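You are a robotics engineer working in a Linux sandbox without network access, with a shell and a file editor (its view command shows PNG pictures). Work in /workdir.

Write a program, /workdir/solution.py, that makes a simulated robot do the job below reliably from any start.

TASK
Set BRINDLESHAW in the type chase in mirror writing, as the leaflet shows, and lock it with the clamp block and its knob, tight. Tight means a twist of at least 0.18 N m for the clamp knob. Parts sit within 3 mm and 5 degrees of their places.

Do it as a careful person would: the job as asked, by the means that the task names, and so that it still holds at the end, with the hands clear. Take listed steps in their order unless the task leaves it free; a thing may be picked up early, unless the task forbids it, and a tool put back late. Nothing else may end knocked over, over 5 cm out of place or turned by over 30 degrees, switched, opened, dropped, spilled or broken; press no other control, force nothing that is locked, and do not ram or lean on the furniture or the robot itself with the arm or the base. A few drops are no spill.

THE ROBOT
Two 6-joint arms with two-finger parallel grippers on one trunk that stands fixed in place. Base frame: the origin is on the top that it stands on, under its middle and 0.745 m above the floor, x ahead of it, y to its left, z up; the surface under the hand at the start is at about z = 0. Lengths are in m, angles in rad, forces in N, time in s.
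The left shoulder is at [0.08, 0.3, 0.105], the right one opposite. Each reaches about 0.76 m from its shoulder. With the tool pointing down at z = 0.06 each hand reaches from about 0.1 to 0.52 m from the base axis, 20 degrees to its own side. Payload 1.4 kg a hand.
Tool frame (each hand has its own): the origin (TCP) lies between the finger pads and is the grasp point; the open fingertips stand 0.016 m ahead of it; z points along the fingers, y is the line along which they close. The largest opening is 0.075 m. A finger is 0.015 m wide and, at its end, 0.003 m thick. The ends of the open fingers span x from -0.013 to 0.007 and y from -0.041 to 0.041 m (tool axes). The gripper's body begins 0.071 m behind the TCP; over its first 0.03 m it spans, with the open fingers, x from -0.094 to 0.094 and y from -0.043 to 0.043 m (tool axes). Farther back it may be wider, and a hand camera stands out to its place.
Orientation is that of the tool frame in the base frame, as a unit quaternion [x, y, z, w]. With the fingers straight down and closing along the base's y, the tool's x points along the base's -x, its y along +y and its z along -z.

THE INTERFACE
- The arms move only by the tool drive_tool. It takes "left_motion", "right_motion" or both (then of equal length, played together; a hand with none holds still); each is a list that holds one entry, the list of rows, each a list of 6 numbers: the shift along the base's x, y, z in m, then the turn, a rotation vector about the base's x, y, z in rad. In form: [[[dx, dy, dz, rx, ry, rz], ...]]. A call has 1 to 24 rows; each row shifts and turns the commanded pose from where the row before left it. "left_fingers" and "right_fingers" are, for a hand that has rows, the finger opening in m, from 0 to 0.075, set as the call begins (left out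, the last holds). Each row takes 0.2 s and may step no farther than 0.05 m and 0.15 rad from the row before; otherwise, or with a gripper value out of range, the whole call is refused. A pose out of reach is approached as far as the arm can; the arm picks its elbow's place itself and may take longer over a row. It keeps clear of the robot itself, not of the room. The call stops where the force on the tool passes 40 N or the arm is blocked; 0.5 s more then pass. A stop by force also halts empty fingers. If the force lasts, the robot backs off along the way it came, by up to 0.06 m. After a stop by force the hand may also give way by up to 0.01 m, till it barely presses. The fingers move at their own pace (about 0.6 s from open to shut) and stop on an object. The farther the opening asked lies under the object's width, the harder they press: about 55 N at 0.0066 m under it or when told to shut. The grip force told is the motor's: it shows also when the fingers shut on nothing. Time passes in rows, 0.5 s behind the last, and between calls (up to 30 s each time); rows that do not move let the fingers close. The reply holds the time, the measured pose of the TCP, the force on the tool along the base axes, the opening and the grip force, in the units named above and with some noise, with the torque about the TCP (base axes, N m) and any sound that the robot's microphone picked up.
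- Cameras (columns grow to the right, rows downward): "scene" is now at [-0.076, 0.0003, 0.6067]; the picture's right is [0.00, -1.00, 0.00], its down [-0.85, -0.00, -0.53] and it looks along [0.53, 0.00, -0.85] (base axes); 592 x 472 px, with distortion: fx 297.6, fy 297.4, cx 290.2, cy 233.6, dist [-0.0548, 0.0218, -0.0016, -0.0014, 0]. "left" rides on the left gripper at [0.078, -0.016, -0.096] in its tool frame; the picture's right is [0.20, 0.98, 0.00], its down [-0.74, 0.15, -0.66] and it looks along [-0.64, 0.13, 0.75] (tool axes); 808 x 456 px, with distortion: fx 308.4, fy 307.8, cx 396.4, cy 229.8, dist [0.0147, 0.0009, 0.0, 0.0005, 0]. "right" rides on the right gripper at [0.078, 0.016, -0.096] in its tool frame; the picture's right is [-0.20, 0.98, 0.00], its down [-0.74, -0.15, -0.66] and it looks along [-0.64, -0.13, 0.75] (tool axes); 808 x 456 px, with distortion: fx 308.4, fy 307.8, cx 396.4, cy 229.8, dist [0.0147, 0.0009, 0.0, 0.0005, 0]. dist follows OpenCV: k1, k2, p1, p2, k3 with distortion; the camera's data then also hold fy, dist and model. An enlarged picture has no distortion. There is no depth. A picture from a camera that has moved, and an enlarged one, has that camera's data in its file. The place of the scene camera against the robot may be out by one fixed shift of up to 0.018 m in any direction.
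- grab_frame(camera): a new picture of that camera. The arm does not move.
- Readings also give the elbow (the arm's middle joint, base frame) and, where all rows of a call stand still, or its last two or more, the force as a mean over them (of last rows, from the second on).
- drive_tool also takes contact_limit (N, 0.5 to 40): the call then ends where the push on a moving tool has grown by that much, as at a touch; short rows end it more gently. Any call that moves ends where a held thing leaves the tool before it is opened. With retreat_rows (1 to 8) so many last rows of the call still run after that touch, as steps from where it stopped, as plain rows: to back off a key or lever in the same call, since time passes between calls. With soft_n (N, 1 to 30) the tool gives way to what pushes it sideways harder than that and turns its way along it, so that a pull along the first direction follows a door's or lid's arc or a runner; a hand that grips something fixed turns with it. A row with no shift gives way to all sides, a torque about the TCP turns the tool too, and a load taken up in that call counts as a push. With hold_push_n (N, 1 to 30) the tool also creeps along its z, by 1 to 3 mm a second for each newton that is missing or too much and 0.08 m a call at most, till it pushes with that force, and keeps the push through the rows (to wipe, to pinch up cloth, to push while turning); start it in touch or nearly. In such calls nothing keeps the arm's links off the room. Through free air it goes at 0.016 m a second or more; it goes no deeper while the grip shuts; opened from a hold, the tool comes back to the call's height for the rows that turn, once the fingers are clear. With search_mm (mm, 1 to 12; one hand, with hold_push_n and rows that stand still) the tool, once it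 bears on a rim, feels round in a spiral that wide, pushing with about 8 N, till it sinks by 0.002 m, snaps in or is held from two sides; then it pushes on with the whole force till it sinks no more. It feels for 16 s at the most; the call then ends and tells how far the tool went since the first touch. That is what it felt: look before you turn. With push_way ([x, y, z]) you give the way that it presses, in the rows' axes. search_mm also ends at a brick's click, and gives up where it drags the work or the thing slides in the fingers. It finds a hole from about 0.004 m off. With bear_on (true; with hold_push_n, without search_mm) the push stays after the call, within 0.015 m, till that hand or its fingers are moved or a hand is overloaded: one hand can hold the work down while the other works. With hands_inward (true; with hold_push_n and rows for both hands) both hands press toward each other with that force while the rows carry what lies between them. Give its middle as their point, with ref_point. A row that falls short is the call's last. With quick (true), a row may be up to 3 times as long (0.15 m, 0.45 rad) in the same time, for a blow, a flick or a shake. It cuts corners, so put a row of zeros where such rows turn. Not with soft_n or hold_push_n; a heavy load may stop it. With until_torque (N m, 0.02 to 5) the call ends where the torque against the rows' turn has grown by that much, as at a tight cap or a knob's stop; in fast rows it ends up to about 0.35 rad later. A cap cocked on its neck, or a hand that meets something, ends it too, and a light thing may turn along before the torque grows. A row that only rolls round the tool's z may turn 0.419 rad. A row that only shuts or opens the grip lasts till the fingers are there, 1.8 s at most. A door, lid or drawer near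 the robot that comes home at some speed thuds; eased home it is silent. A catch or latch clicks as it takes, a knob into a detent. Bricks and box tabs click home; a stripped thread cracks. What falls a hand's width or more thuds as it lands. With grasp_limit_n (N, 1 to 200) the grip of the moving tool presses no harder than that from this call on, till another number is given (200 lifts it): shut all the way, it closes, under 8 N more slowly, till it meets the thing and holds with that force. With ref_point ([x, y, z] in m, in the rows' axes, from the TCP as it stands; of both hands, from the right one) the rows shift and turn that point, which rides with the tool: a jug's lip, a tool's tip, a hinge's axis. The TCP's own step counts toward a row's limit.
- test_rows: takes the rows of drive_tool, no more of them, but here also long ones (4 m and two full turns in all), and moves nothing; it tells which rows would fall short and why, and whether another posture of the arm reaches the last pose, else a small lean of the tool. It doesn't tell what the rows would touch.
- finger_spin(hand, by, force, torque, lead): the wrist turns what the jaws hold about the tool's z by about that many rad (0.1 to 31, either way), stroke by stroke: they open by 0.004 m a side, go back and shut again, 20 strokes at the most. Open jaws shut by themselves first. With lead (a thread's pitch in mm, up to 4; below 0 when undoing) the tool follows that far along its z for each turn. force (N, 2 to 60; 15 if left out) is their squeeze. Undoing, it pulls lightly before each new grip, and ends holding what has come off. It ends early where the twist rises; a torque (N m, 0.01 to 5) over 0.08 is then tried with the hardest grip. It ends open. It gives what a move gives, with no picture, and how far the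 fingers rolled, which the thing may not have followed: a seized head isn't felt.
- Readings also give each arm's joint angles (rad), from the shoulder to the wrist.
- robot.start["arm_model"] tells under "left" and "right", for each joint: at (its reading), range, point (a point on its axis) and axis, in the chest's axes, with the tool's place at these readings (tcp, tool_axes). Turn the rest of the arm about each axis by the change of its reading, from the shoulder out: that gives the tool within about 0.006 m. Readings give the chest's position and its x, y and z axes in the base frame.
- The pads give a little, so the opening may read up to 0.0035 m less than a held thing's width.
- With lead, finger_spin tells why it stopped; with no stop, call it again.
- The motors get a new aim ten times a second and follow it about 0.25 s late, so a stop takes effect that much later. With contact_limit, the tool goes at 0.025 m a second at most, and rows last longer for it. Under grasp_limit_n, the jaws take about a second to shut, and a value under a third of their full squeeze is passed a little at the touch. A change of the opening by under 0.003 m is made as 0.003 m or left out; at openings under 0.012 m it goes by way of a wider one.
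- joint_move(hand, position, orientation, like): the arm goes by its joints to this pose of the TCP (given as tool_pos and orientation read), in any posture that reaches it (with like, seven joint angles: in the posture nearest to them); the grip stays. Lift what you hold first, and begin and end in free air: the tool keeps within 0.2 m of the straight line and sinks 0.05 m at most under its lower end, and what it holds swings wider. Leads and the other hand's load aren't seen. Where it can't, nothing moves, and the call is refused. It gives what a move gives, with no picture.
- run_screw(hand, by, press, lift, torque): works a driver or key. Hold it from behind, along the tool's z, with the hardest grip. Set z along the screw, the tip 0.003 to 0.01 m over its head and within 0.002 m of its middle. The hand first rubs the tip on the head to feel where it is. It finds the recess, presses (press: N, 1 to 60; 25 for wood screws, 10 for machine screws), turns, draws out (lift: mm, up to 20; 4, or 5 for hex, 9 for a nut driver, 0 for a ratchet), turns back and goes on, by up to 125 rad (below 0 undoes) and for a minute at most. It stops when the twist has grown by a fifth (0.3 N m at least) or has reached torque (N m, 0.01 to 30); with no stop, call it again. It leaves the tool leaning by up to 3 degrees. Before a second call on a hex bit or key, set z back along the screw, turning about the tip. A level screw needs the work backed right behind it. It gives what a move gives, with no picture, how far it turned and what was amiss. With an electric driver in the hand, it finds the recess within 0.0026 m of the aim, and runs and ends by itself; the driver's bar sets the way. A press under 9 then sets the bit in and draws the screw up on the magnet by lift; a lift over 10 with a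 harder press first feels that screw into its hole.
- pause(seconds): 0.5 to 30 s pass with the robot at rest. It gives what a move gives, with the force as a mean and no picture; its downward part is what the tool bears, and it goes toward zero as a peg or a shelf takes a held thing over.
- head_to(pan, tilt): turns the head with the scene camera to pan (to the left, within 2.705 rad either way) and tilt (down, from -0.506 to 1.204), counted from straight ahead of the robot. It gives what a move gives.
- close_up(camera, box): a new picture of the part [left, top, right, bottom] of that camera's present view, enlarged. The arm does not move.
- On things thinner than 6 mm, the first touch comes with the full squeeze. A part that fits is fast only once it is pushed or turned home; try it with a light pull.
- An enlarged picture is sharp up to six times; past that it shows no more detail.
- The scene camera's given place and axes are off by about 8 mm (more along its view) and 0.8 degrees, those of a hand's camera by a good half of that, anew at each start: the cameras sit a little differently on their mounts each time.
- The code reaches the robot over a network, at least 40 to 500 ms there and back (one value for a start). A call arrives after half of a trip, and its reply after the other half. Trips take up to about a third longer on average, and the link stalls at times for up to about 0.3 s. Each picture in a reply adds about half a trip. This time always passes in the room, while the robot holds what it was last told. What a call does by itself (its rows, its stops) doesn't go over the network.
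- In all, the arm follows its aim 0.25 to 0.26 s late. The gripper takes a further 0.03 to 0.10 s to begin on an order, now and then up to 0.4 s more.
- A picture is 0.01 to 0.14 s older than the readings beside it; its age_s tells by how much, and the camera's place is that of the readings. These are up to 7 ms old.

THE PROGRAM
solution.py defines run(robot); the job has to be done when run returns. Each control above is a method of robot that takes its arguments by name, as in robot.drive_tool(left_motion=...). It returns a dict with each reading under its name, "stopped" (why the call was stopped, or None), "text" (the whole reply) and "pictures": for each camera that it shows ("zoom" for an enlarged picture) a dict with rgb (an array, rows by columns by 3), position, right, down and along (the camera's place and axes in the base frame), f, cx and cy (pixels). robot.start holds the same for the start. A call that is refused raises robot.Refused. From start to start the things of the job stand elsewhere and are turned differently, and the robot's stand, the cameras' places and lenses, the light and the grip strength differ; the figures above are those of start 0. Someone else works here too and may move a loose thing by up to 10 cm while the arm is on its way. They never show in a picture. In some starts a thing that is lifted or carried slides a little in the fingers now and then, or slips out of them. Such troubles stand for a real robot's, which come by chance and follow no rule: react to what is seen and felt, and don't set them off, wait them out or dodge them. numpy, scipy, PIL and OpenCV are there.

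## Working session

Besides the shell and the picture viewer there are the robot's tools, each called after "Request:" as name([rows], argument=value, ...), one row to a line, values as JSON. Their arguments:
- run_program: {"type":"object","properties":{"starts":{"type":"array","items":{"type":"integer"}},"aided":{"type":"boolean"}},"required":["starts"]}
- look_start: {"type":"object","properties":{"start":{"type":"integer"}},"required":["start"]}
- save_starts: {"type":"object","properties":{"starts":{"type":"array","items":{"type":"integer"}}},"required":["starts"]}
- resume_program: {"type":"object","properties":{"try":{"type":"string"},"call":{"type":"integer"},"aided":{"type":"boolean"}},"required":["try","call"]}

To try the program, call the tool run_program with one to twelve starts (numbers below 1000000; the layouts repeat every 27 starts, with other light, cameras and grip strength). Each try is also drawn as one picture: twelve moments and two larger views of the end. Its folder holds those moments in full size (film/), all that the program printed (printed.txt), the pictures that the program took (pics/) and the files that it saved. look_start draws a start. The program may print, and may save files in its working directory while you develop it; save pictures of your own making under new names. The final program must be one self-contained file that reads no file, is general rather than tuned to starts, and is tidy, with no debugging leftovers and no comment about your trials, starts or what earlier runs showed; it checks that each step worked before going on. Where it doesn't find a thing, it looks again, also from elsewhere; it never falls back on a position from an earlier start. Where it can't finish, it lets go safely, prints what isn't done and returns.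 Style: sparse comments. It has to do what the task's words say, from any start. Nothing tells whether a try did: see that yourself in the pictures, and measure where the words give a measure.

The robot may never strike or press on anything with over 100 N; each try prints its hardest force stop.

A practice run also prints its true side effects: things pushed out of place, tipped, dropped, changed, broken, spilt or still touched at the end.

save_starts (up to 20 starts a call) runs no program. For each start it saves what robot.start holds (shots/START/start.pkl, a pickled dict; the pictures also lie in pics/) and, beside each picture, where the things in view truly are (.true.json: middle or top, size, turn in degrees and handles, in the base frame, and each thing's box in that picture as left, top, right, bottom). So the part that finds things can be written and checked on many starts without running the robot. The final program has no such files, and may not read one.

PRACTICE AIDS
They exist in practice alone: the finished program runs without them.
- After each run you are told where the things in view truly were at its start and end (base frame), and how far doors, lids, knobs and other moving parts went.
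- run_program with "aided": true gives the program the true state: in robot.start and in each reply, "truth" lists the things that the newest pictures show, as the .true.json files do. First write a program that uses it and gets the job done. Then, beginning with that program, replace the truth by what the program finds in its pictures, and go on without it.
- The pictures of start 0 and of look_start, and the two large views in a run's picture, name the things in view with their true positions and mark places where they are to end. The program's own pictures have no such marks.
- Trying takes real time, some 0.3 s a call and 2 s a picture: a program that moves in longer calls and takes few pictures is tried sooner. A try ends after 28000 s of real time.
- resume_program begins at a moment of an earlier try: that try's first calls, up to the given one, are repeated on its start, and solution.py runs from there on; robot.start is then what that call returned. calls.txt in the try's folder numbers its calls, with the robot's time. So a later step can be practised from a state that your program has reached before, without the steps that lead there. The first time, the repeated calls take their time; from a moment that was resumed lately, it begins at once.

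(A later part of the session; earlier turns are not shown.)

```bash
cd /workdir && cat src/models.py && cat src/devlog.py | head -130
```

```text
# Part frames: origin under the middle, x along the line of type (away from the stud), z up.
DEPTH, SHOULDER, FACE = 21.0 * MM, 21.2 * MM, 23.6 * MM
WIDTH = {c: w * MM for c, w in dict(B=13.7, R=14.4, I=9.6, N=15.8, D=15.3, L=12.7, E=13.2, S=14.2, H=15.0,
                                    A=17.5, W=21.0, T=15.0, C=16.2).items()}
GLYPHS = {
    "B": "0,83 -18,78 -34,67 -43,52 -45,30 -42,21 -33,6 -47,-8 -53,-26 -53,-39 -44,-62 -31,-75 -16,-81 -4,-83 53,-83"
         " 53,83|-22,-18 -10,-10 27,-9 27,-57 -8,-57 -19,-51 -27,-36|-16,48 -4,57 27,57 27,17 -4,17 -15,25 -19,38",
    "R": "57,83 -6,83 -24,75 -39,62 -49,40 -49,26 -46,14 -34,-4 -16,-16 -57,-83 -27,-83 11,-19 31,-19 31,-83 57,-83"
         "|-18,47 -5,57 31,57 31,7 0,7 -14,13 -23,30",
    "I": "-33,83 -33,57 -13,57 -13,-57 -33,-57 -33,-83 33,-83 33,-57 13,-57 13,57 33,57 33,83",
    "N": "-63,83 -63,-83 -43,-83 37,30 37,-83 63,-83 63,83 43,83 -37,-30 -37,83",
    "D": "-20,73 -36,61 -47,47 -58,24 -61,0 -58,-24 -47,-47 -36,-61 -20,-73 -2,-81 16,-83 61,-83 61,83 16,83 -2,81"
         "|35,57 35,-57 6,-56 -10,-49 -26,-33 -35,-8 -35,8 -26,33 -10,49 6,56",
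    "L": "48,83 22,83 22,-57 -48,-57 -48,-83 48,-83",
    "E": "-51,83 -51,57 25,57 25,16 -36,16 -36,-10 25,-10 25,-57 -51,-57 -51,-83 51,-83 51,83",
    "S": "0,83 -16,81 -32,74 -53,56 -35,37 -18,52 0,57 18,52 28,40 28,30 17,17 -16,11 -33,3 -45,-6 -52,-19 -56,-36"
         " -52,-51 -42,-66 -31,-75 -16,-81 0,-83 16,-81 32,-74 53,-56 35,-37 18,-52 0,-57 -18,-52 -28,-40 -28,-30"
         " -17,-17 16,-11 33,-3 45,6 52,19 56,36 52,51 42,66 31,75 16,81",
    "H": "-59,83 -59,-83 -33,-83 -33,-13 33,-13 33,-83 59,-83 59,83 33,83 33,13 -33,13 -33,83",
    "A": "-14,83 -72,-83 -45,-83 -30,-41 30,-41 45,-83 72,-83 14,83|0,44 21,-15 -21,-15",
    "W": "90,83 63,83 38,-26 8,76 -8,76 -38,-26 -63,83 -90,83 -51,-83 -28,-83 0,11 28,-83 51,-83",
    "T": "-59,83 -59,57 -13,57 -13,-83 13,-83 13,57 59,57 59,83",
    "C": "-10,83 -36,78 -67,57 -53,36 -25,54 -9,57 9,53 22,44 34,29 40,10 40,-10 34,-29 22,-44 9,-53 -9,-57 -25,-54"
         " -53,-36 -67,-57 -36,-78 -10,-83 17,-78 41,-62 58,-41 66,-14 66,14 58,41 41,62 17,78",
}
CHASE_END, CHASE_SIDE, FLOOR = 124.5 * MM, 34.9 * MM, 12.4 * MM
WALL_TOP, WALL_OUT, WALL_IN, BEVEL, CHANNEL_END = 22.4 * MM, 23.07 * MM, 10.95 * MM, 1.2 * MM, 113.42 * MM
STUD_X, STUD_TOP, STUD_R = -97.5 * MM, 39.75 * MM, 3.0 * MM
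BLOCK, HOLE_X, HOLE_R = np.array([60.0, 21.0, 20.7]) * MM, -15.05 * MM, 3.65 * MM
BLOCK_SIDE = tuple((x * MM, z * MM) for x, z in ((-30, 0), (-30, 20.7), (30, 20.7), (30, 8.7), (26, 0)))
KNOB_R, KNOB_ROOT, KNOB_BORE, KNOB_TEETH = 14.5 * MM, 13.45 * MM, 3.43 * MM, 24
KNOB_NECK, NECK_R, KNOB_H, PITCH = 6.0 * MM, 8.5 * MM, 18.0 * MM, 1.0 * MM
KNOB_PROP = math.atan2(KNOB_NECK, KNOB_R - NECK_R)

ANY, DARKER, WARMER = (0, 0, 0), (-0.33, -0.34, -0.33), (0.8, 0, -0.6)
OFF_BLUE, OFF_RED, OFF_BRASS = (0.3, 0, -1.1), (-0.8, 0.4, 0), (-0.6, -0.2, 0.8)

# A fallen part is named with the number of its lie: on one of four sides, upside down, or still upright.
# A quarter turn about -y takes it from a side to upright, and from upside down to side 1.
LIES = [rot((0, pitch * math.pi / 2, 0)) @ rot((0, 0, turn * math.pi / 2))
        for pitch, turn in ((1, 0), (1, 1), (1, 2), (1, 3), (2, 1), (0, 0))]


def part_of(name):
    return name.rstrip("012345")


def fallen(name):
    return name != part_of(name)


def size_of(name):
    if fallen(name):
        return np.abs(LIES[int(name[-1])]) @ size_of(part_of(name))
    if name in WIDTH:
        return np.array([WIDTH[name], DEPTH, FACE])
    return {"block": BLOCK, "knob": np.array([2 * KNOB_R, 2 * KNOB_R, KNOB_H])}[name]


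def lying(name):
    """The part's own frame in the frame of its lie."""
    m = LIES[int(name[-1])]
    return pose((0, 0, size_of(name)[2] / 2) - m[:, 2] * size_of(part_of(name))[2] / 2, m)


def body_middle(name):
    return apply(lying(name), (0, 0, min(size_of(part_of(name))[2], SHOULDER) / 2))


def clockwise(xy):
    xy = np.asarray(xy, float)
    return xy if (xy[:, 0] * np.roll(xy[:, 1], -1) - xy[:, 1] * np.roll(xy[:, 0], -1)).sum() < 0 else xy[::-1]


def loop(xy, z, step, change, trim=0.0008):
    p = np.column_stack([xy, np.full(len(xy), z)])
    return np.vstack([edge(a, b, step, change, min(trim, 0.3 * np.linalg.norm(b - a)))
                      for a, b in zip(p, np.roll(p, -1, 0))])


def oblong(a, b):
    return np.array([(a, b), (a, -b), (-a, -b), (-a, b)])


def ring(x, radius, n):
    a = -2 * math.pi * np.arange(n) / n
    return np.column_stack([x + radius * np.cos(a), radius * np.sin(a)])


def faces_eye(e, eye):
    return (eye[1] - e[:, 1]) * e[:, 3] - (eye[0] - e[:, 0]) * e[:, 4] > 0


@lru_cache(None)
def prism(profile, depth, step):
    """A convex profile in x and z, drawn out along y: for each face and neighbour, their normals and the edge between."""
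    corners = np.array([(x, y, z) for x, z in profile for y in (-depth / 2, depth / 2)])
    sides = np.diff(corners[::2], axis=0, append=corners[:1])
    normals = np.vstack([(0, 1, 0), (0, -1, 0), np.cross(sides, (0, 1, 0)) / np.linalg.norm(sides, axis=1)[:, None]])
    faces = [(n, np.isclose(corners @ n, (corners @ n).max())) for n in normals]
    return [(n, m, edge(*sorted(corners[a & b], key=np.cross(m, n).dot), step))
            for (n, a), (m, b) in permutations(faces, 2) if (a & b).sum() == 2]


def prism_edges(profile, depth, eye, step, outline, crease):
    """The edges in view; outline(normal) and crease(normal, neighbour's) give their colour change, or None."""
    out = [np.zeros((0, 9))]
    for n, m, e in prism(profile, depth, step):
        shown, beside = np.array([n, m]) @ (eye - e[0, :3]) > 0.04 * np.linalg.norm(eye)
        change = shown and (crease(n, m) if beside else outline(n))
        if change:
            out.append(e + np.r_[np.zeros(6), change])
    return np.vstack(out)


def any_crease(n, m):
    return ANY if tuple(n) > tuple(m) else None


def box_edges(size, eye, top, side):
    x, y, z = size
    return prism_edges(((-x / 2, 0), (-x / 2, z), (x / 2, z), (x / 2, 0)), y, eye, 1.8 * MM,
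                       lambda n: top if n[2] > 0.5 else side, lambda n, m: top if n[2] > 0.5 else None)


@lru_cache(None)
def glyph(letter):
    parts = [np.array([p.split(",") for p in part.split()], float) * 0.1 * MM for part in GLYPHS[letter].split("|")]
    return [clockwise(p)[::-1 if k else 1] for k, p in enumerate(parts)]


@lru_cache(None)
def glyph_ink(letter):
    ink = np.zeros((260, 260), np.uint8)
    cv2.fillPoly(ink, [np.rint((p / MM * 10 + 130) * 8).astype(np.int32) for p in glyph(letter)], 1, shift=3)
    return ink


@lru_cache(None)
def glyph_rim(letter):
    return np.vstack([loop(p, FACE, 1.8 * MM, DARKER, 0.5 * MM) for p in glyph(letter)])


def letter_edges(letter, eye):
    body = box_edges((WIDTH[letter], DEPTH, SHOULDER), eye, WARMER, OFF_BRASS)
    if eye[2] < FACE + 0.2 * np.linalg.norm(eye):
        return body
    rim = glyph_rim(letter).copy()
    rim[faces_eye(rim, eye), 2] = SHOULDER
    e = np.vstack([rim, body])
    # Keep the samples whose outer side is not covered by the raised letter.
    p = e[:, :3] + 0.35 * MM * np.column_stack([-e[:, 4], e[:, 3], np.zeros(len(e))])
    free = np.ones(len(e), bool)
    for z in np.linspace(SHOULDER, FACE, 4):
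        q = p + (eye - p) * ((z - p[:, 2]) / (eye[2] - p[:, 2]))[:, None]
        j = np.clip(np.rint(q[:, :2] / MM * 10 + 130).astype(int), 0, 259)
        free &= glyph_ink(letter)[j[:, 1], j[:, 0]] == 0
    return e[free]


def tumbled_letter_edges(letter, eye):
    x = WIDTH[letter] / 2
    body = prism_edges(((-x, 0), (-x, SHOULDER), (x, SHOULDER), (x, 0)), DEPTH, eye, 1.8 * MM,
                       lambda n: ANY if n[2] > 0.5 else OFF_BRASS, any_crease)
    rim = glyph_rim(letter)
    if eye[2] > FACE + 0.25 * np.linalg.norm(eye):
        return np.vstack([body, rim * np.repeat((1, 1, 0), 3)])
    # From the side, the nearest walls of the raised letter show as a light strip.
    p = (rim[:, 0] + 1j * rim[:, 1]) * np.exp(-1j * math.atan2(eye[1], eye[0]))
    rim = rim[faces_eye(rim, eye) & ~((np.abs(p.imag - p.imag[:, None]) < MM) & (p.real - p.real[:, None] > 1.5 * MM)).any(1)]
    strip = np.vstack([rim * np.repeat((1, 1, -1), 3), rim - (FACE - SHOULDER) * np.eye(9)[2]])
    solid = np.eye(4), (-x, -DEPTH / 2, 0), (x, DEPTH / 2, SHOULDER - MM / 10)
    return np.vstack([body, strip[~shadowed(strip[:, :3], eye, [solid])]])


def fallen_edges(name, eye):
    """Samples that crowd together in the picture are thinned out, so that the lies can be compared."""
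    t, part = lying(name), part_of(name)
    own = apply(inv(t), eye)
    e = tumbled_letter_edges(part, own) if part in WIDTH else block_edges(own) if part == "block" else tumbled_knob_edges(own)
    e = np.column_stack([apply(t, e[:, :3]), e[:, 3:6] @ t[:3, :3].T, e[:, 6:]])
    flat = np.cross(e[:, :3], eye) / np.linalg.norm(eye)
    return e[~np.tril(np.linalg.norm(flat[:, None] - flat, axis=2) < 0.7 * MM, -1).any(1)]


def block_edges(eye):
    e = prism_edges(BLOCK_SIDE, BLOCK[1], eye, 2.5 * MM, lambda n: OFF_RED, any_crease)
    if min(eye[2], BLOCK[2] - eye[2]) > 0:
        return e
    above = eye[2] > 0
    return np.vstack([e, loop(ring(HOLE_X, HOLE_R, 20)[::-1 if above else 1], BLOCK[2] * above, 1, (-1, 0, 0))])


def post_edges(x, radius, low, high, eye, step):
    way = np.array([eye[0] - x, eye[1], 0]) / (math.hypot(eye[0] - x, eye[1]) + 1e-9)
    side = np.array([-way[1], way[0], 0]) * radius
    a, b = np.array([x, 0, low]), np.array([x, 0, high])
    return np.vstack([edge(b + side, a + side, step, DARKER), edge(a - side, b - side, step, DARKER)])


def knob_edges(eye):
    star = ring(0, 1.0, 2 * KNOB_TEETH) * np.tile([KNOB_R, KNOB_ROOT], KNOB_TEETH)[:, None]
    top, foot = loop(star, KNOB_H, 1, DARKER), loop(star, KNOB_NECK, 1, DARKER)
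    toward = eye[:2] / (np.linalg.norm(eye[:2]) + 1e-9)
    foot = foot[faces_eye(foot, eye) & (foot[:, :2] @ toward > 0.6 * KNOB_R)]
    return np.vstack([top, foot, loop(ring(0, KNOB_BORE, 20)[::-1], KNOB_H, 1, DARKER)])


def tumbled_knob_edges(eye):
    """The joint outline of the wheel and the neck, and the bore."""
    drums, out = ((KNOB_R - 0.3 * MM, KNOB_NECK, KNOB_H), (NECK_R, 0, KNOB_NECK)), []
    for (radius, low, high), (other, *levels) in zip(drums, drums[::-1]):
        e = [post_edges(0, radius, low, high, eye, 1.5 * MM)]
        for z, up in ((low, -1), (high, 1)):
            shown = up * (eye[2] - z) > 0
            rim = loop(ring(0, radius, 40)[::up if shown else -up], z, 1, DARKER)
            e.append(rim[(rim[:, :2] @ eye[:2] > radius ** 2) != shown])
        e = np.vstack(e)
        rays = (eye - e[:, :3]) / (eye[2] - e[:, 2:3] + 1e-9)
        cuts = e[:, :2] + rays[:, :2] * (np.linspace(*levels, 12)[:, None, None] - e[:, 2:3])
        out.append(e[(np.linalg.norm(cuts, axis=2) > other).all(0)])
    if abs(eye[2]) > 0.3 * np.linalg.norm(eye):
        out.append(loop(ring(0, KNOB_BORE, 16)[::-1 if eye[2] > 0 else 1], KNOB_H * (eye[2] > 0), 1, DARKER))
    return np.vstack(out)


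def stud_edges(eye, low=FLOOR):
    return np.vstack([post_edges(STUD_X, STUD_R * 0.95, low + MM, STUD_TOP - MM, eye, 1.5 * MM),
                      loop(ring(STUD_X, 2 * MM, 10), STUD_TOP, 1, ANY)])


@lru_cache(None)
def chase_rims():
    def rim(a, b, z, change, inward=False):
        c = oblong(a, b)[::-1 if inward else 1]
        return np.vstack([edge((*p, z), (*q, z), 1.6 * MM if p[0] == q[0] else 5 * MM, change)
                          for p, q in zip(c, np.roll(c, -1, 0))])
    base = rim(CHASE_END, CHASE_SIDE, FLOOR, OFF_BLUE)
    return (base[np.abs(base[:, 1]) > WALL_OUT + MM], rim(CHASE_END, WALL_OUT, WALL_TOP, OFF_BLUE),
            rim(CHANNEL_END + BEVEL, WALL_IN + BEVEL, WALL_TOP, ANY, True),
            rim(CHANNEL_END, WALL_IN, WALL_TOP - BEVEL, DARKER, True))


def chase_edges(eye):
    base, wall, upper, lower = chase_rims()
    walls = [(np.eye(4), (-CHASE_END, -WALL_OUT - MM, FLOOR), (CHASE_END, WALL_OUT + MM, WALL_TOP))]
    bevel = np.column_stack([-lower[:, 4], lower[:, 3], np.ones(len(lower))])
    return np.vstack([base[~shadowed(base[:, :3], eye, walls)], wall, upper,
                      lower[((eye - lower[:, :3]) * bevel).sum(1) > 0], stud_edges(eye)])


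def card_edges(eye):
    corners = apply(CARD_FACE, np.array([(-0.5, 0, 0), (-0.5, 0, 1), (0.5, 0, 1), (0.5, 0, 0)]) * (CARD_WIDTH, 0, CARD_SLANT))
    return np.vstack([edge(a, b, 0.01, DARKER) for a, b in zip(corners, np.roll(corners, -1, 0))])


def edges_of(name, eye):
    if name in WIDTH:
        return letter_edges(name, eye)
    if fallen(name):
        return fallen_edges(name, eye)
    return {"block": block_edges, "knob": knob_edges, "chase": chase_edges, "card": card_edges}[name](eye)


# A finger in the tool frame, y counted outward from its pad.
TIP = 15.5 * MM
FINGER_HULLS = np.array([
    [(6.5, -0.3, 15.8), (6.5, 3.2, 15), (-5.3, -0.3, 15.6), (-5.3, 3.2, 15), (6.5, 0, -8), (6.5, 7.3, -8),
     (-25, 0, -8), (-25, 8, -8)],
    [(6.5, 0, -8), (6.5, 7.3, -8), (-25, 0, -8), (-25, 8, -8), (7, 0, -64), (7, 26, -56), (-62, 0, -52),
     (-62, 30, -56)]]) * MM


def nominal_lens(hand):
    s = SIDE[hand]
    along, right = np.array([-0.6432, 0.1332 * s, 0.7540]), np.array([0.2026 * s, 0.9793, 0])
    u, _, v = np.linalg.svd(np.column_stack([right, np.cross(along, right), along]))
    return pose((0.0783, -0.0162 * s, -0.0961), u @ v)


def finger_edges(opening):
    lines = (((6.4, 3.17, 12.5), (6.4, 5.9, -2.7), 1.1), ((-4.3, 0.03, 15.3), (4.5, 0.03, 15.5), 1.5),
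             ((-21.3, 0.03, -4.0), (-6.7, 0.03, 13.2), 2.2), ((6.4, 1.2, 14.65), (6.4, 2.8, 14.65), 0.5))
    return np.vstack([edge(*[np.array((x * MM, s * (opening / 2 + y * MM), z * MM)) for x, y, z in (a, b)],
                           step * MM, ANY, 0) for a, b, step in lines for s in (1, -1)])


def finger_mask(view, tool, opening):
    mask = np.zeros((view.h, view.w), np.float32)
    shapes = [hull * (1, s, 1) + (0, s * opening / 2, 0) for hull in FINGER_HULLS for s in (1, -1)]
    shapes.append(np.array([(x, y, z) for x in (-0.09, 0.012) for y in (-0.06, 0.06) for z in (-0.056, -0.08)]))
    for shape in shapes:
        cv2.fillConvexPoly(mask, cv2.convexHull(np.rint(view.project(apply(tool, shape))).astype(np.int32)), 1.0)
    return cv2.dilate(mask, np.ones((5, 5)))


import pickle as _pickle, time as _time
np.set_printoptions(precision=4, suppress=True, linewidth=170)


class _Logged:
    """Development only: records every call and reply."""
    def __init__(self, robot):
        self._r = robot
        self.start = robot.start
        self.Refused = robot.Refused
        self._f = open("log.pkl", "wb")
        self.n = 0
        self.truth = {}
        self._put("start", {}, robot.start)

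    def _put(self, name, args, r):
        for t in r.get("truth") or []:
            self.truth[t["name"]] = t
        lite = {k: v for k, v in r.items() if k != "pictures"}
        lite["pictures"] = {c: {k: v for k, v in p.items() if k != "rgb"} for c, p in (r.get("pictures") or {}).items()}
        _pickle.dump((self.n, name, args, lite), self._f)
        self._f.flush()

    def note(self, tag, **kw):
        _pickle.dump((self.n, "note", dict(tag=tag, **kw), {}), self._f)
        self._f.flush()

    def __getattr__(self, name):
        fn = getattr(self._r, name)
        def call(**kw):
            r = fn(**kw)
            self.n += 1
            self._put(name, kw, r)
            return r
        return call


_run = run


def run(robot):
    t0 = _time.time()
    lg = _Logged(robot)
    globals()["LOG"] = lg
    try:
        _run(lg)
    except Exception as e:
        import traceback
        traceback.print_exc(file=_notes)
        _notes.flush()
        print("CRASH", repr(e)[:200])
    finally:
        print("real seconds", round(_time.time() - t0), "cpu", round(_time.process_time()), "calls", lg.n, "troubles at", _troubles)


U = np.array([1e3, 1e3, 1e3, 57.3, 57.3, 57.3])
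_notes = open("notes.txt", "w")


_troubles = []


def note(*a):
    if a[0] == "TROUBLE":
        _troubles.append(LOG.n)
    print(LOG.n, *[np.array2string(np.asarray(v), precision=1, floatmode="fixed") if isinstance(v, (np.ndarray, list)) else v for v in a], file=_notes, flush=True)


def show(tag, views, model, t):
    import sys
    if sys._getframe(2).f_code.co_name == "best_lie":
        return
    for k, v in enumerate(views):
        im = np.ascontiguousarray(v.rgb[:, :, ::-1].astype(np.uint8))
        if v.hidden is not None:
            cv2.drawContours(im, cv2.findContours((v.hidden > 0.5).astype(np.uint8), cv2.RETR_LIST, cv2.CHAIN_APPROX_SIMPLE)[0], -1, (255, 0, 255), 1)
        e = model(apply(inv(t), v.eye[:3, 3]))
        for u in v.project(apply(t, e[:, :3])):
            if abs(u).max() < 3000:
                cv2.circle(im, tuple(np.round(u * 8).astype(int).tolist()), 10, (0, 255, 0), -1, cv2.LINE_AA, 3)
        cv2.imwrite(f"fit_{LOG.n:04d}_{tag}_{k}.jpg", im)


def _short(n):
    n = n.split()
    return n[1].upper() if n[0] == "letter" else n[0] if n[-1] == "tray" else {"leaflet": "card"}.get(n[-1], n[-1])


def true_pose(name):
    for n, t in LOG.truth.items():
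        if _short(n) == name:
            return pose((*t["centre"][:2], t["foot_top_z"][0]), (0, 0, math.radians(t["yaw"])))


def check(camera, name, w):
    t = true_pose(part_of(name))
    if fallen(name):
        tr = [v for n, v in LOG.truth.items() if _short(n) == part_of(name)]
        note("   truth", name, apply(w[name], size_of(name) * (0, 0, 0.5)) * 1e3, rotvec(w[name]) * 57.3, tr and (tr[0]["centre"], tr[0].get("tilt"), tr[0]["yaw"], tr[0]["foot_top_z"]).__repr__())
    elif t is not None:
        d = difference(t, w[name], np.zeros(3)) * U
        note("   truth", name, d[[0, 1, 2, 5]], "WRONG" if np.abs(d[:2]).max() > 45 or (abs(d[5]) > 10 and name != "knob") else "")


def state():
    return str([(t["yaw"], t["centre"]) for n, t in LOG.truth.items() if "knob" in n or "chase" in n])


def devend(job):
    if "chase" in job.world:
        job.head.turn(math.atan2(job.world["chase"][1, 3], job.world["chase"][0, 3]))
        job.look(job.head)


_read = Arm.read


def _reading(self, reply):
    _read(self, reply)
    self.force = np.array(reply[self.name + "_force"])


Arm.read = _reading
```

```bash
cd /workdir && grep -h "follow [A-Z] " runs/027_start*/notes.txt | awk '{print $3, $6}' | sort | awk '{a[$1]=a[$1]" "$2} END {for (k in a) print k, a[k]}' | cut -c1-220; sed -n 1,5p runs/027_start62/notes.txt; grep -n "TROUBLE" runs/027_start*/notes.txt | head -50
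```

```text
N  109 109 113 115 115 115 121 121 121 121 42 43 44 45 46 46 98 98 99
A  107 108 108 108 108 114 114 114 119 119 34 36 36 37 37
B  100 101 101 101 101 101 107 118 118 122 123 43 46 46 47 49 49
D  100 100 100 106 112 112 114 116 116 116 116 120 120 120 41 41 41 41 41 41
R  107 107 107 107 108 111 111 116 121 121 122 122 122 122 43 43 43 44 44 45
E  100 100 107 108 112 112 114 117 117 117 117 117 41 41 43 43 43
S  101 101 101 106 106 113 114 114 114 114 114 117 117 117 117 41 42 42 42 42
H  103 111 111 113 115 115 123 123 44 44 44 46 46
I  26 26 26 26 26 27 91 92 92 93 93 93 93 93 93 93 93 96
W  116 116 120 120 122 122 127 45 45 45 45 51
L  103 103 103 103 103 103 104 104 18 28 28 28 28 28 5 87 87 87 97 97
1 lens 0.9557987476864555 [ 2.8 -1.0  0.6  0.3  0.6  0.3]
2 lens 0.9421868500664693 [ 2.6  2.8  1.1 -0.0  0.3 -0.3]
5 verify scene card 0.95 0.87 119 [  4.1 -17.3  12.3  -0.4  -0.2  -1.1]
5 NEW card
6 contrast -0.7
runs/027_start36/notes.txt:691:457 TROUBLE H is not seen in the chase
runs/027_start58/notes.txt:246:147 TROUBLE stopped in row 11 (left hand): the held thing left the tool; the commanded pose is now the measured one
runs/027_start58/notes.txt:372:239 TROUBLE stopped in row 6 (right hand): the held thing left the tool; the commanded pose is now the measured one
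runs/027_start58/notes.txt:494:337 TROUBLE E cannot be set from here
runs/027_start58/notes.txt:626:452 TROUBLE stopped in row 5 (left hand): the held thing left the tool; the commanded pose is now the measured one
runs/027_start58/notes.txt:874:649 TROUBLE knob does not come to rest over its place
runs/027_start58/notes.txt:935:695 TROUBLE knob does not come to rest over its place
runs/027_start59/notes.txt:684:510 TROUBLE left hand out of reach, approached as far as the arm can
runs/027_start59/notes.txt:693:520 TROUBLE left hand out of reach, approached as far as the arm can
runs/027_start62/notes.txt:450:272 TROUBLE L is not seen in the chase
runs/027_start62/notes.txt:512:368 TROUBLE L is not where it was
runs/027_start62/notes.txt:675:667 TROUBLE not found: L
runs/027_start62/notes.txt:837:966 TROUBLE not found: L
runs/027_start65/notes.txt:147:62 TROUBLE stopped in row 5 (right hand): the held thing left the tool; the commanded pose is now the measured one
runs/027_start65/notes.txt:209:113 TROUBLE stopped in row 6 (left hand): the held thing left the tool; the commanded pose is now the measured one
```

```bash
cd /workdir && sed -n 440,560p runs/027_start62/notes.txt | cut -c1-150; sed -n 683,705p runs/027_start36/notes.txt | cut -c1-150
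```

```text
263 slide 0.0 1.8 [-0.1  0.8] [ 1.4  3.3 -0.4]
266 held L 1 0.74 27 [ 0.4 -0.1  0.6 -0.1  0.0  0.1]
266 follow chase 0.8 0.0 189 [-1.0  0.0  0.6 -0.2  0.3 -0.1]
266 SIDES ONLY 0.8
266    truth chase [-0.3 -5.4  0.3 -0.3] 
266 IN CHASE [ 1.4 -0.3  0.9] [ 0.4 -0.1 -0.5]
266 slide -0.9 1.8 [-0.3  0.9] [ 0.4 -0.1 -0.5]
272 follow chase 0.74 0.67 541 [-0.0  0.7  0.5  0.0  0.1 -0.1]
272    truth chase [-0.3 -5.4  0.3 -0.3] 
272 follow L 0.95 1.0 18 [-0.2 -0.0  0.7 -0.3 -0.0  0.1]
272 TROUBLE L is not seen in the chase
280 FALLEN right L4 0.0 6 [130.0   0.7   3.3] [ 20.2 -20.2  88.3]
287 verify scene T 0.84 0.81 110 [-2.3  2.4 -3.4 -0.1  0.1 -1.8]
287 verify scene L 0.59 0.48 104 [ 2.0 -0.3  0.7  0.2 -0.2 -1.9]
287 verify scene L 0.25 0.27 103 [-0.1 -0.6  0.2  0.0  0.0 -3.0]
287 verify scene T 0.2 0.24 110 [-0.2  0.1  0.5 -0.0 -0.0  4.0]
287 verify scene L 0.39 0.45 94 [-0.2  0.1  0.7  0.1 -0.1 -2.3]
287 verify scene T 0.24 0.28 109 [-0.4 -1.0  1.1  0.0 -0.0 -0.9]
291 FALLEN scene L0 0.39 77 [861.0 371.3   7.1] [ -33.4    4.0 -159.5]
295 verify scene T 0.84 0.82 109 [-2.6  2.6 -4.1 -0.0  0.0 -1.3]
295 verify scene L 0.58 0.47 104 [ 2.3  0.2  0.7  0.1 -0.2 -1.9]
295 verify scene L 0.26 0.31 103 [ 0.3  3.5 -0.7  0.0  0.0  5.3]
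295 verify scene T 0.2 0.24 110 [-0.2 -0.3  0.4  0.1 -0.0  4.1]
301 verify scene L 0.2 0.21 102 [ 0.4  1.1 -0.3 -0.1 -0.0  4.2]
301 verify scene T 0.16 0.19 109 [-0.5 -0.7  0.2  0.1 -0.0  4.9]
303 route right 0 29 0.025
309 verify scene L 0.25 0.26 104 [-0.1 -1.2 -0.9  0.0 -0.3  0.3]
309 verify scene T 0.2 0.24 99 [-1.0  0.7 -0.7  0.0 -0.1  0.1]
310 verify scene L 0.21 0.22 102 [ 0.6  1.2 -0.7 -0.1 -0.0  4.2]
310 verify scene T 0.19 0.24 109 [ 0.2 -0.6  1.2  0.2 -0.1  4.8]
315 verify scene L 0.27 0.29 94 [-1.1  0.0  1.8  0.3  0.0 -1.8]
315 verify scene T 0.32 0.37 108 [-2.4  0.5 -1.8 -0.1  0.0  0.1]
315 verify scene L 0.36 0.41 103 [-0.6  0.6  1.6  0.0 -0.0  0.8]
315 verify scene T 0.36 0.37 109 [ 5.5 -3.2 -4.8 -0.1  0.1 -7.0]
316 verify scene T 0.85 0.84 110 [-3.3  2.4 -5.3 -0.2  0.1 -1.4]
316 verify scene L 0.62 0.52 104 [ 1.3  0.3  1.8  0.4 -0.4 -1.4]
316 verify scene L 0.38 0.43 94 [-0.1 -0.3  0.6  0.2  0.0 -3.0]
316 verify scene T 0.2 0.24 109 [-0.0 -0.6  0.8 -0.0 -0.1 -2.3]
316 verify scene L 0.27 0.31 103 [-0.5  2.6  1.1 -0.1  0.1 -1.2]
316 verify scene T 0.2 0.25 110 [ 0.3  0.2  1.2 -0.0 -0.1  5.0]
318 FALLEN scene L0 0.43 101 [619.3 709.4  11.7] [  -2.2    1.4 -172.8]
322 verify scene T 0.84 0.84 109 [-3.5  3.2 -6.1  0.0  0.1 -1.6]
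322 verify scene L 0.59 0.5 104 [ 0.6  2.4  3.7  0.2 -0.4 -2.4]
322 verify scene L 0.28 0.32 103 [ 0.2  3.5  0.1 -0.1  0.1  5.6]
322 verify scene T 0.32 0.33 110 [-1.4 -6.9 -3.8  0.4 -0.1  5.2]
329 verify scene T 0.82 0.83 109 [-2.9  4.1 -5.3  0.0  0.0 -1.2]
329 verify scene L 0.56 0.44 104 [ 2.2 -0.4  0.2  0.1 -0.3 -1.8]
335 route left 0 1 0.025
342 verify scene T 0.84 0.84 109 [-4.1  4.2 -6.9 -0.0 -0.0 -1.6]
342 verify scene L 0.58 0.5 104 [ 0.2  2.6  4.9  0.3 -0.4 -2.5]
342 verify scene L 0.26 0.32 103 [ 0.3  3.6 -0.9  0.0  0.3  5.2]
342 verify scene T 0.22 0.26 110 [ 0.6  1.4  2.0 -0.0 -0.1  3.8]
344 route left 0 12 0.025
347 verify left L 0.23 0.24 104 [ 0.7 -0.2  0.1  0.0  0.0  4.3]
347 verify left T 0.25 0.3 110 [-0.1  0.1 -0.1  0.0 -0.0  3.0]
352 verify scene T 0.86 0.86 109 [-3.9  3.7 -6.9 -0.2 -0.2 -1.5]
352 verify scene L 0.59 0.52 104 [-0.7  3.9  6.2  0.4 -0.3 -2.6]
352 verify scene L 0.27 0.31 103 [ 0.1  3.3  0.1 -0.2  0.2  3.8]
352 verify scene T 0.19 0.21 110 [ 1.7  1.1  2.8  0.1 -0.1  2.8]
354 route left 0 12 0.025
357 verify left T 0.84 0.84 109 [-0.8  1.0 -1.1 -0.2  0.1 -1.9]
357 verify left L 0.57 0.44 104 [ 2.3 -0.1  0.5  0.2 -0.2 -2.1]
357 verify left L 0.28 0.31 97 [ 0.2 -1.4  0.2 -0.1  0.0  3.3]
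357 verify left T 0.29 0.36 102 [-0.6  1.4  0.1  0.1 -0.1  3.3]
360 verify left L 0.79 0.71 25 [ 7.7  4.1 -5.9  0.1  0.3 -1.5]
360 NEW L
360    truth L [ 5.4 -3.0  0.2 -0.1] 
360 SET L [ 6.8  1.7 -0.6  0.5  0.3  0.3]
360 direct L right 0.5 [ 3.1 -0.0 -0.3]
360 route left 0 23 0.025
361 route right 0 29 0.025
364 follow L 0.0 0.0 5 [0.0 0.0 0.0 0.0 0.0 0.0]
368 TROUBLE L is not where it was
382 verify scene T 0.84 0.83 110 [-4.8  3.2 -6.4 -0.2 -0.0 -1.8]
382 verify scene L 0.61 0.53 104 [-0.2  2.8  5.4  0.5 -0.4 -1.7]
382 verify scene L 0.24 0.26 103 [-0.7 -0.5  1.8 -0.1  0.1  1.8]
382 verify scene T 0.22 0.26 110 [ 1.0  0.6  3.0  0.1 -0.1  4.0]
382 verify scene L 0.39 0.43 94 [-0.7  1.3  1.9  0.4 -0.1  2.7]
389 verify scene T 0.85 0.85 109 [-4.2  4.6 -7.4 -0.1 -0.0 -1.5]
389 verify scene L 0.58 0.51 104 [-0.3  2.9  5.7  0.4 -0.5 -2.3]
389 verify scene L 0.25 0.29 103 [ 2.2  4.4 -3.9 -0.1  0.2  4.4]
390 FALLEN scene L2 0.4 63 [697.7 345.3   9.4] [-17.0  21.1 -77.2]
391 FALLEN scene L0 0.41 103 [688.4 768.2   7.7] [  -0.8    0.0 -147.7]
395 verify scene L 0.21 0.23 102 [ 0.7  1.0 -0.5 -0.2 -0.3  3.7]
398 route right 0 29 0.025
404 verify scene L 0.24 0.25 104 [ 0.9 -2.6 -2.8  0.0  0.6  4.3]
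404 verify scene T 0.2 0.21 99 [ 1.0  1.2 -0.7 -0.1  0.4 -1.1]
405 verify scene L 0.23 0.23 102 [-0.7 -0.5  2.2 -0.1 -0.3  2.8]
405 verify scene T 0.19 0.2 109 [ 2.3  3.3  4.6  0.0 -0.3  3.7]
411 verify scene L 0.61 0.53 104 [-1.0  3.8  6.7  0.4 -0.5 -1.3]
411 verify scene T 0.85 0.83 110 [-5.2  3.2 -7.1 -0.2  0.0 -1.6]
411 verify scene L 0.4 0.43 94 [ 0.1  1.2  0.9  0.3 -0.2  3.0]
411 verify scene T 0.22 0.25 109 [-4.2 -5.6  7.9 -0.0  0.1 -1.0]
411 verify scene L 0.24 0.24 103 [-3.0 -2.2  5.6 -0.1  0.3  2.6]
411 verify scene T 0.22 0.26 110 [-1.3 -1.2 -1.9  0.3  0.2  4.2]
412 verify scene L 0.28 0.31 94 [-2.6  1.9  3.7  0.3  0.1 -0.1]
412 verify scene L 0.31 0.36 92 [-0.6 -4.0 -3.7  0.1 -0.0  3.2]
412 verify scene T 0.31 0.38 101 [ 0.3 -0.6  0.1 -0.3 -0.0  1.0]
418 verify scene T 0.84 0.84 109 [-4.1  4.0 -7.3 -0.1  0.0 -1.4]
418 verify scene L 0.59 0.52 104 [-1.5  4.6  7.8  0.3 -0.5 -2.3]
418 verify scene L 0.28 0.31 103 [ 0.7  3.3 -1.2  0.0  0.0 -0.9]
418 verify scene T 0.21 0.24 110 [ 0.4 -1.9  0.5  0.6  0.0  2.0]
424 verify scene T 0.82 0.83 109 [-2.8  4.2 -5.7  0.1  0.2 -1.5]
424 verify scene L 0.56 0.45 104 [ 3.1 -0.1 -0.2  0.0 -0.5 -1.8]
429 route left 0 1 0.025
436 verify scene T 0.84 0.85 109 [-4.5  4.7 -7.8 -0.1 -0.0 -1.3]
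436 verify scene L 0.6 0.53 104 [-1.1  3.9  7.4  0.4 -0.6 -2.2]
436 verify scene L 0.27 0.32 103 [ 3.9  5.7 -7.1 -0.1  0.3  4.7]
436 verify scene T 0.28 0.3 110 [ -6.5 -10.0 -11.8   0.1  -0.4   4.9]
437 route left 0 12 0.025
440 verify left L 0.25 0.25 104 [ 0.1 -0.6  0.2 -0.0  0.0  2.3]
440 verify left T 0.31 0.36 110 [-0.3  0.2  0.6 -0.1 -0.1  3.4]
445 verify scene T 0.86 0.87 109 [-4.9  5.3 -8.6 -0.3 -0.2 -1.2]
445 verify scene L 0.6 0.55 104 [-3.1  6.1 11.2  0.6 -0.4 -2.4]
445 verify scene L 0.27 0.33 103 [ 5.1  6.5 -9.2  0.0  0.2  5.3]
448 route left 0 12 0.025
451 verify left T 0.84 0.84 109 [-0.3  0.7 -1.1 -0.1  0.1 -1.8]
451 verify left L 0.57 0.45 104 [ 2.7  0.4  0.5  0.2 -0.2 -2.1]
451 verify left L 0.27 0.3 97 [ 0.0 -0.9  0.0 -0.1  0.0  3.4]
451 verify left T 0.27 0.33 102 [-0.5  0.9  0.0  0.1  0.0  4.4]
454 FALLEN left L 0.76 25 [161.3 -97.8  10.9] [  -0.6   -0.6 -114.4]
447 IN CHASE [-4.8  0.6 -1.5] [-1.1 -0.2  0.4]
447 slide 3.7 3.4 [ 0.6 -1.5] [-1.1 -0.2  0.4]
448 slide 1.6 4.2 [ 1.2 -0.9] [ 3.6  4.5 -0.4]
449 slide 1.5 5.0 [ 1.1 -1.2] [ 0.5  1.2 -0.7]
450 slide 1.4 5.8 [ 1.1 -1.2] [ 2.7  3.3 -0.9]
457 follow chase 0.83 0.75 489 [-0.4 -1.5 -0.9 -0.3  0.1  0.1]
457    truth chase [-2.7  8.2 -0.4  0.7] 
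457 follow H 0.45 0.46 44 [  3.6 -10.0  -0.8  -0.1   0.3  -0.6]
457 TROUBLE H is not seen in the chase
463 verify right H 0.85 0.81 44 [-1.5  0.5 -1.3 -0.0  0.1 -0.4]
463 NEW H
463    truth H [-3.8  8.9  0.2  0.7] 
463 SET H [-0.9  0.6  0.1  0.4 -0.0 -0.1]
463 direct A right 0.4 [ 3.1 -0.0 -0.3]
463 route right 0 16 0.025
465 verify right A 0.81 0.82 116 [ 1.7 -0.9  3.5 -0.3  0.4 -0.2]
465 verify right T 0.84 0.81 109 [ 1.5 -1.1  3.1  0.2  0.4 -0.2]
465 verify right L 0.5 0.36 104 [ 0.7  1.2  2.7 -0.1 -0.4 -0.1]
465    truth A [-3.4  4.1  0.2  0.5] 
465    truth T [-4.4  4.6  0.0  0.5] 
466 settle [0.3 0.1 2.3] [-1.4  2.3  3.8 -5.4 -4.5  2.7]
467 follow A 0.85 0.83 114 [-0.0 -1.1  1.1 -0.5  0.3  0.0]
467    truth A [-3.4  4.0  0.2  0.5] 
```

```bash
cd /workdir && sed -n 484,500p runs/027_start58/notes.txt | cut -c1-150; echo; sed -n 822,990p runs/027_start58/notes.txt | grep -v truth | cut -c1-130
```

```text
328    truth E [-11.1  -4.0   0.0   1.0] 
329 at grasp [ 0.1 -0.9  0.4  0.1 -0.0  0.0] [ 1.6 -7.7 -1.2  4.5  1.6  7.3]
330 gripped 0.02 50.0
332 held E 1 0.78 62 [-0.5 -0.0  1.0 -0.2 -1.3 -0.2]
332 grip low, front 10.1 -1.2
332 route left 0 27 0.025
336 follow chase 0.86 0.99 313 [ 2.9  1.1  0.2 -0.1 -0.6  0.0]
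336    truth chase [-5.0 -0.3  0.4  1.4] 
337 held E 1 0.74 62 [-0.7 -0.3  1.1 -0.4 -1.1  0.0]
337 grip low, front 9.1 -3.6
337 TROUBLE E cannot be set from here
338 grip low, front 9.1 -3.6
338 route left 0 7 0.025
341 held E 1 0.77 62 [ 0.4  0.4 -0.8  0.5  0.7  0.2]
347 verify left E 0.76 0.79 101 [ 0.3  0.2  0.4 -0.4 -0.7  0.1]
347    truth E [-5.3  7.0 -0.0  1.0] 
347 direct E right 0.03 [3.1 0.0 0.0]

614 follow chase 0.76 0.96 203 [ 0.9  0.3  1.2  0.7  0.2 -0.1]
614 IN CHASE [-0.6 -1.1  6.0] [2.0 3.1 1.1]
615 settle [-0.8  0.4 -3.3] [-1.1  6.0 -8.0  8.0  1.8 -3.5]
616 settle [-0.9  0.0 -3.5] [-3.4  2.1 -8.0  8.0 -4.6 -6.6]
617 settle [-0.1  0.0 -4.9] [-2.2  3.6 -8.0  8.0 -4.9  1.7]
619 held knob 1 0.8 66 [-0.2  0.4 -0.0  0.2  0.1 -0.2]
619 follow chase 0.76 0.96 203 [ 0.8  0.8  0.8  0.6  0.1 -0.3]
619 IN CHASE [-0.8 -1.1  5.2] [ 2.1  4.3 -0.4]
620 settle [-0.1 -1.9 -4.7] [ 0.6  0.2 -8.0  8.0 -0.0  4.0]
621 settle [-0.6 -2.7 -4.5] [-0.6  1.6 -8.0  8.0 -3.3 -3.4]
622 settle [-1.2 -2.2 -3.3] [-2.0  0.6 -8.0  4.5 -2.1 -2.4]
624 held knob 1 0.82 66 [ 0.1  0.1 -0.2  0.0 -0.6 -0.2]
624 follow chase 0.76 0.96 205 [ 0.2  0.0  0.3  0.5  0.2 -0.2]
624 IN CHASE [ 2.4 -0.7  6.8] [1.0 2.3 1.1]
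625 settle [-1.1 -2.7 -4.5] [-1.9  4.1 -8.0  8.0 -3.6 -2.7]
626 settle [-0.9 -2.8 -3.1] [ 1.3  3.6 -8.0  5.3  4.4  1.9]
627 settle [-0.5 -3.1 -3.5] [ 2.9  4.5 -8.0  7.2  6.0  5.0]
629 held knob 1 0.79 66 [ 0.0 -0.0  0.0 -0.0  0.0 -0.0]
629 follow chase 0.76 0.96 206 [ 0.5  0.4  0.6  0.4  0.2 -0.1]
629 IN CHASE [ 3.1 -0.3  6.7] [1.6 3.0 0.5]
630 settle [-0.5 -2.9 -5.0] [ 1.3  1.5 -8.0  8.0  2.1  4.7]
631 settle [-0.7 -3.1 -3.4] [ 0.8  3.1 -8.0  5.0  1.2  1.3]
632 settle [-1.0 -2.7 -3.4] [-0.4  1.5 -8.0  4.4  0.1 -1.8]
634 held knob 1 0.8 66 [-0.0 -0.0 -0.0 -0.1  0.0  0.0]
634 follow chase 0.76 0.96 207 [ 0.6  0.0  0.4  0.4  0.1 -0.1]
634 IN CHASE [ 2.7 -0.5  7.0] [0.6 1.4 0.4]
635 settle [-0.7 -3.1 -4.7] [-0.2  3.8 -8.0  8.0 -1.8  0.8]
636 settle [-1.4 -3.1 -4.9] [-2.9  4.6 -8.0  8.0 -4.9  0.9]
637 settle [-1.3 -2.0 -3.7] [-3.7  4.3 -8.0  8.0 -6.7 -7.8]
639 held knob 1 0.81 66 [-0.0 -0.0  0.0 -0.0  0.1  0.0]
639 follow chase 0.76 0.96 206 [ 0.3  0.2  0.5  0.4  0.2 -0.1]
639 IN CHASE [ 2.3 -0.9  6.4] [1.6 3.4 1.4]
640 settle [-1.2 -3.1 -4.6] [ 1.0  0.0 -8.0  4.8  4.5  0.5]
641 settle [ 0.1 -2.8 -3.5] [ 3.2  1.6 -8.0  4.8  3.6  3.9]
642 settle [-0.8 -2.8 -5.0] [ 0.4  2.6 -8.0  8.0  0.5 -1.6]
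644 held knob 1 0.79 66 [ 0.0 -0.1  0.1 -0.1 -0.0 -0.1]
644 follow chase 0.76 0.96 205 [ 0.5  0.4  0.3  0.4  0.1 -0.1]
644 IN CHASE [ 2.9 -0.5  5.5] [1.0 3.3 1.0]
645 settle [-0.5 -2.9 -5.0] [ 2.2 -0.4 -8.0  6.7  4.5  4.0]
646 settle [-1.1 -2.7 -2.8] [-0.2  1.2 -8.0  2.0  0.6 -5.0]
647 settle [ 0.1 -3.3 -4.7] [ 0.7  4.3 -8.0  8.0 -4.0  0.5]
649 held knob 1 0.79 66 [-0.0  0.0 -0.0  0.1 -0.0  0.0]
649 follow chase 0.77 0.96 206 [ 0.4 -0.0  0.5  0.3  0.2 -0.2]
649 IN CHASE [3.3 0.8 5.5] [1.7 3.4 1.0]
649 TROUBLE knob does not come to rest over its place
651 route right 0 3 0.025
654 follow chase 0.79 0.92 219 [-0.1  0.1 -0.3  0.2  0.3 -0.2]
655 held knob 1 0.79 66 [-0.1  0.3 -0.1  0.2  0.1 -0.1]
656 settle [-0.0 -3.5 -4.6] [-2.2 -2.4 -8.0  1.5 -8.0 -2.2]
657 settle [-1.5 -2.8 -4.6] [-0.8 -1.3 -8.0  3.1  2.1  1.0]
658 settle [-1.4 -2.5 -4.5] [-3.6  2.6 -8.0  8.0 -6.1 -1.9]
660 held knob 1 0.76 66 [ 0.1 -0.3  0.1 -0.2 -0.1  0.0]
660 follow chase 0.77 0.98 188 [ 0.2 -0.2  0.3  0.3  0.2 -0.2]
660 IN CHASE [ 3.2 -0.5  5.9] [1.2 3.7 0.7]
661 settle [-1.8 -2.4 -4.0] [-1.9 -1.9 -8.0  1.3  1.6  1.2]
662 settle [-0.1 -2.2 -4.6] [-1.2  2.1 -8.0  8.0 -6.9 -3.9]
663 settle [-0.6 -2.3 -3.1] [ 0.1  0.6 -8.0  3.3 -0.2 -0.2]
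665 held knob 1 0.78 66 [-0.1  0.1 -0.1  0.0  0.2  0.1]
665 follow chase 0.76 0.98 193 [ 0.3  0.4 -0.0  0.3  0.1 -0.1]
665 IN CHASE [ 2.4 -0.7  7.5] [1.2 2.5 0.6]
666 settle [-1.0 -2.9 -4.0] [ 0.9 -0.2 -8.0  2.7  3.6  2.2]
667 settle [-0.5 -2.0 -3.5] [ 0.2 -0.8 -8.0  4.3  0.1  1.2]
668 settle [-1.5 -2.3 -4.5] [-4.3  2.7 -8.0  8.0 -7.6 -4.7]
670 held knob 1 0.78 66 [ 0.0 -0.1  0.0 -0.1  0.1  0.1]
670 follow chase 0.78 0.98 188 [-0.0 -0.1  0.2  0.3  0.2 -0.1]
670 IN CHASE [ 3.0 -0.7  5.8] [1.1 2.9 1.5]
671 settle [-0.4 -2.9 -4.8] [ 2.2  8.0 -8.0  8.0  4.5  5.3]
672 settle [-1.2 -2.6 -4.4] [-0.6  7.9 -8.0  8.0  1.4  2.5]
673 settle [-1.0 -3.6 -4.4] [-0.4  4.3 -8.0  8.0 -1.7 -1.0]
675 held knob 1 0.78 66 [-0.0  0.0 -0.0  0.1 -0.0 -0.0]
675 follow chase 0.79 0.98 192 [ 0.2  0.1  0.3  0.2  0.2 -0.1]
675 IN CHASE [ 3.9 -0.4  5.8] [1.1 2.0 0.7]
676 settle [-1.3 -1.7 -4.2] [-1.4  2.1 -8.0  8.0 -0.3 -4.6]
677 settle [-0.0 -2.7 -4.9] [ 1.4 -2.3 -8.0  4.8 -0.6  1.7]
678 settle [-0.3 -1.5 -4.5] [ 1.1 -1.4 -8.0  8.0  1.9 -0.7]
680 held knob 1 0.78 66 [-0.0 -0.0  0.0 -0.0  0.1  0.0]
680 follow chase 0.77 0.98 185 [ 0.0  0.0  0.1  0.2  0.2 -0.2]
680 IN CHASE [ 1.8 -0.2  6.0] [1.6 2.6 0.9]
681 settle [-0.6 -2.5 -4.8] [-0.7 -0.6 -8.0  7.4 -2.2  1.4]
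682 settle [-0.9 -2.3 -3.0] [ 0.1  0.3 -8.0  2.4  1.4  0.4]
683 settle [-0.7 -3.1 -4.7] [-2.4  3.7 -8.0  8.0 -7.7 -0.4]
685 held knob 1 0.78 66 [ 0.0 -0.0  0.0 -0.1 -0.0 -0.1]
685 follow chase 0.78 0.98 185 [ 0.1 -0.2  0.1  0.2  0.2 -0.2]
685 IN CHASE [3.4 0.2 5.8] [1.8 3.0 1.5]
686 settle [-0.9 -2.2 -5.0] [-0.4  0.7 -8.0  8.0  0.2 -0.3]
687 settle [-0.3 -2.5 -4.8] [ 2.4  0.4 -8.0  8.0  4.9  3.7]
688 settle [-0.1 -1.9 -3.1] [-0.8 -0.1 -8.0  4.8 -5.1 -0.9]
690 held knob 1 0.79 66 [-0.1  0.1 -0.1  0.1  0.1  0.0]
690 follow chase 0.77 0.98 188 [ 0.1  0.3 -0.1  0.2  0.2 -0.1]
690 IN CHASE [1.9 0.1 7.5] [1.8 2.4 1.6]
691 settle [ 0.3 -2.3 -4.6] [ 1.6 -0.4 -8.0  8.0 -0.7  4.7]
692 settle [-1.5 -2.6 -4.1] [-2.2  1.2 -8.0  6.1 -1.6 -0.9]
693 settle [-0.3 -3.7 -4.7] [-0.6  5.6 -8.0  8.0 -6.0 -0.2]
695 held knob 1 0.79 66 [ 0.0 -0.1  0.0 -0.1 -0.0 -0.0]
695 follow chase 0.77 0.98 186 [ 0.3 -0.2  0.1  0.2  0.2 -0.1]
695 IN CHASE [3.8 0.7 5.8] [1.9 3.2 1.5]
695 TROUBLE knob does not come to rest over its place
697 route right 0 3 0.025
700 held knob 1 0.72 66 [-0.1  0.2 -0.1  0.2 -0.0 -0.2]
706 follow knob 0.95 0.94 81 [-1.4 -1.7 -3.2 -0.1  0.5 -0.7]
706 direct knob left 0.2 [2.2 2.2 0.0]
706 route right 0 29 0.025
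708 route left 0 26 0.025
711 follow knob 0.97 0.96 82 [-1.3 -2.6 -2.3 -0.0  0.0 -0.1]
712 settle [ 0.9 -1.3  0.9] [1.8 2.3 3.4 1.1 2.3 0.8]
713 settle [-0.0 -0.7  0.8] [-0.3 -1.7  5.8 -5.5  1.9  0.9]
714 follow knob 0.99 0.98 81 [-0.7 -0.5  0.1  0.3 -0.3  0.2]
715 at grasp [-0.3  0.1 -0.8 -0.2  0.0  0.2] [ 0.6 -1.3 -0.8 -0.1  0.6 -0.0]
716 gripped 0.0266 48.7
718 held knob 1 0.82 64 [ 0.4 -0.4 -0.1  0.1  0.1 -0.6]
718 route left 0 13 0.025
721 follow chase 0.73 0.77 590 [-2.8  1.7  0.3  0.1  0.4 -0.1]
722 held knob 1 0.58 65 [-0.0  0.1  0.1  0.2  0.0 -0.1]
722 held knob 3 0.58 65 [-0.0  0.1  0.1  0.2  0.0 -0.1]
722 held knob 6 0.58 65 [-0.0  0.1  0.1  0.2  0.0 -0.1]
723 settle [-0.7 -0.4  0.4] [-6.2  4.9 -2.5  2.1 -3.2 -8.0]
724 settle [ 0.8 -0.9 -0.2] [ 1.3 -5.8  4.1  1.0  3.5  5.3]
725 settle [ 0.4  0.7 -0.6] [ 1.7 -3.4 -0.2 -0.3 -2.0 -0.6]
727 held knob 1 0.66 63 [-0.1  0.1  0.0  0.2  0.3 -0.2]
727 follow chase 0.77 0.83 499 [ 0.3 -0.6  0.1 -0.1  0.3 -0.3]
727 IN CHASE [-1.1  0.3  9.9] [-0.4  1.0  1.1]
728 settle [ 0.2  0.5 -0.2] [ 0.6  3.8 -4.0  3.1 -2.2 -1.6]
729 settle [-0.4  0.1  0.0] [-3.7 -0.3  0.1 -1.4 -2.1  3.3]
731 held knob 1 0.7 63 [ 0.0 -0.0 -0.0 -0.1 -0.2  0.0]
731 follow chase 0.75 0.82 504 [-0.2 -0.2  0.0 -0.0  0.3 -0.2]
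731 IN CHASE [-0.0 -0.4 10.6] [-0.3  1.3  0.0]
732 knob down [ 0.7  1.7 -0.7] [(-102.0, [0.165, 0.035, 0.02]), (117.0, [0.184, 0.13, 0.049])]
736 held knob 1 0.98 61 [ 0.0 -0.0 -0.5 -5.3 -0.6 -6.3]
736 follow chase 0.73 0.72 548 [-0.1  0.3  1.2  0.3  0.2 -0.1]
736 IN CHASE [ 1.0 -1.5  5.8] [-0.9  0.6 -0.4]
739 SET knob [ 1.2 -1.6  5.4  0.4 -0.0 13.7]
739 route left 0 30 0.025
742 follow knob 0.92 0.93 82 [-1.0  4.9 -1.4 -0.2  0.2  0.5]
743 settle [ 0.0  0.7 -0.5] [ 6.4  0.5 -2.8  1.0  7.0  5.2]
744 settle [ 0.2 -0.8  0.2] [-3.0 -1.6  2.8 -0.2 -1.8 -1.8]
745 follow knob 0.93 0.94 82 [ 0.4 -1.0 -0.0 -0.0  0.2 -0.5]
746 settle [-0.5  0.2  0.3] [-1.6 -0.8  1.4 -3.4 -0.4  0.8]
747 follow knob 0.92 0.94 82 [-0.1 -0.2  0.2 -0.0  0.1  0.1]
748 at grasp [-0.7 -0.0 -0.0  0.0 -0.0 -0.1] [-0.8 -2.1 -1.1  0.5  0.3  0.8]
749 knob grip 0.0274 7.9
750 stroke 0 False 2.3 [-0.3 -1.6  1.2] 0.06 [(-102.0, [0.165, 0.035, 0.02]), (-145.0, [0.185, 0.13, 0.048])]
753 follow knob 0.9 0.94 81 [-1.1  0.6  0.6 -0.1  0.1  3.1]
```

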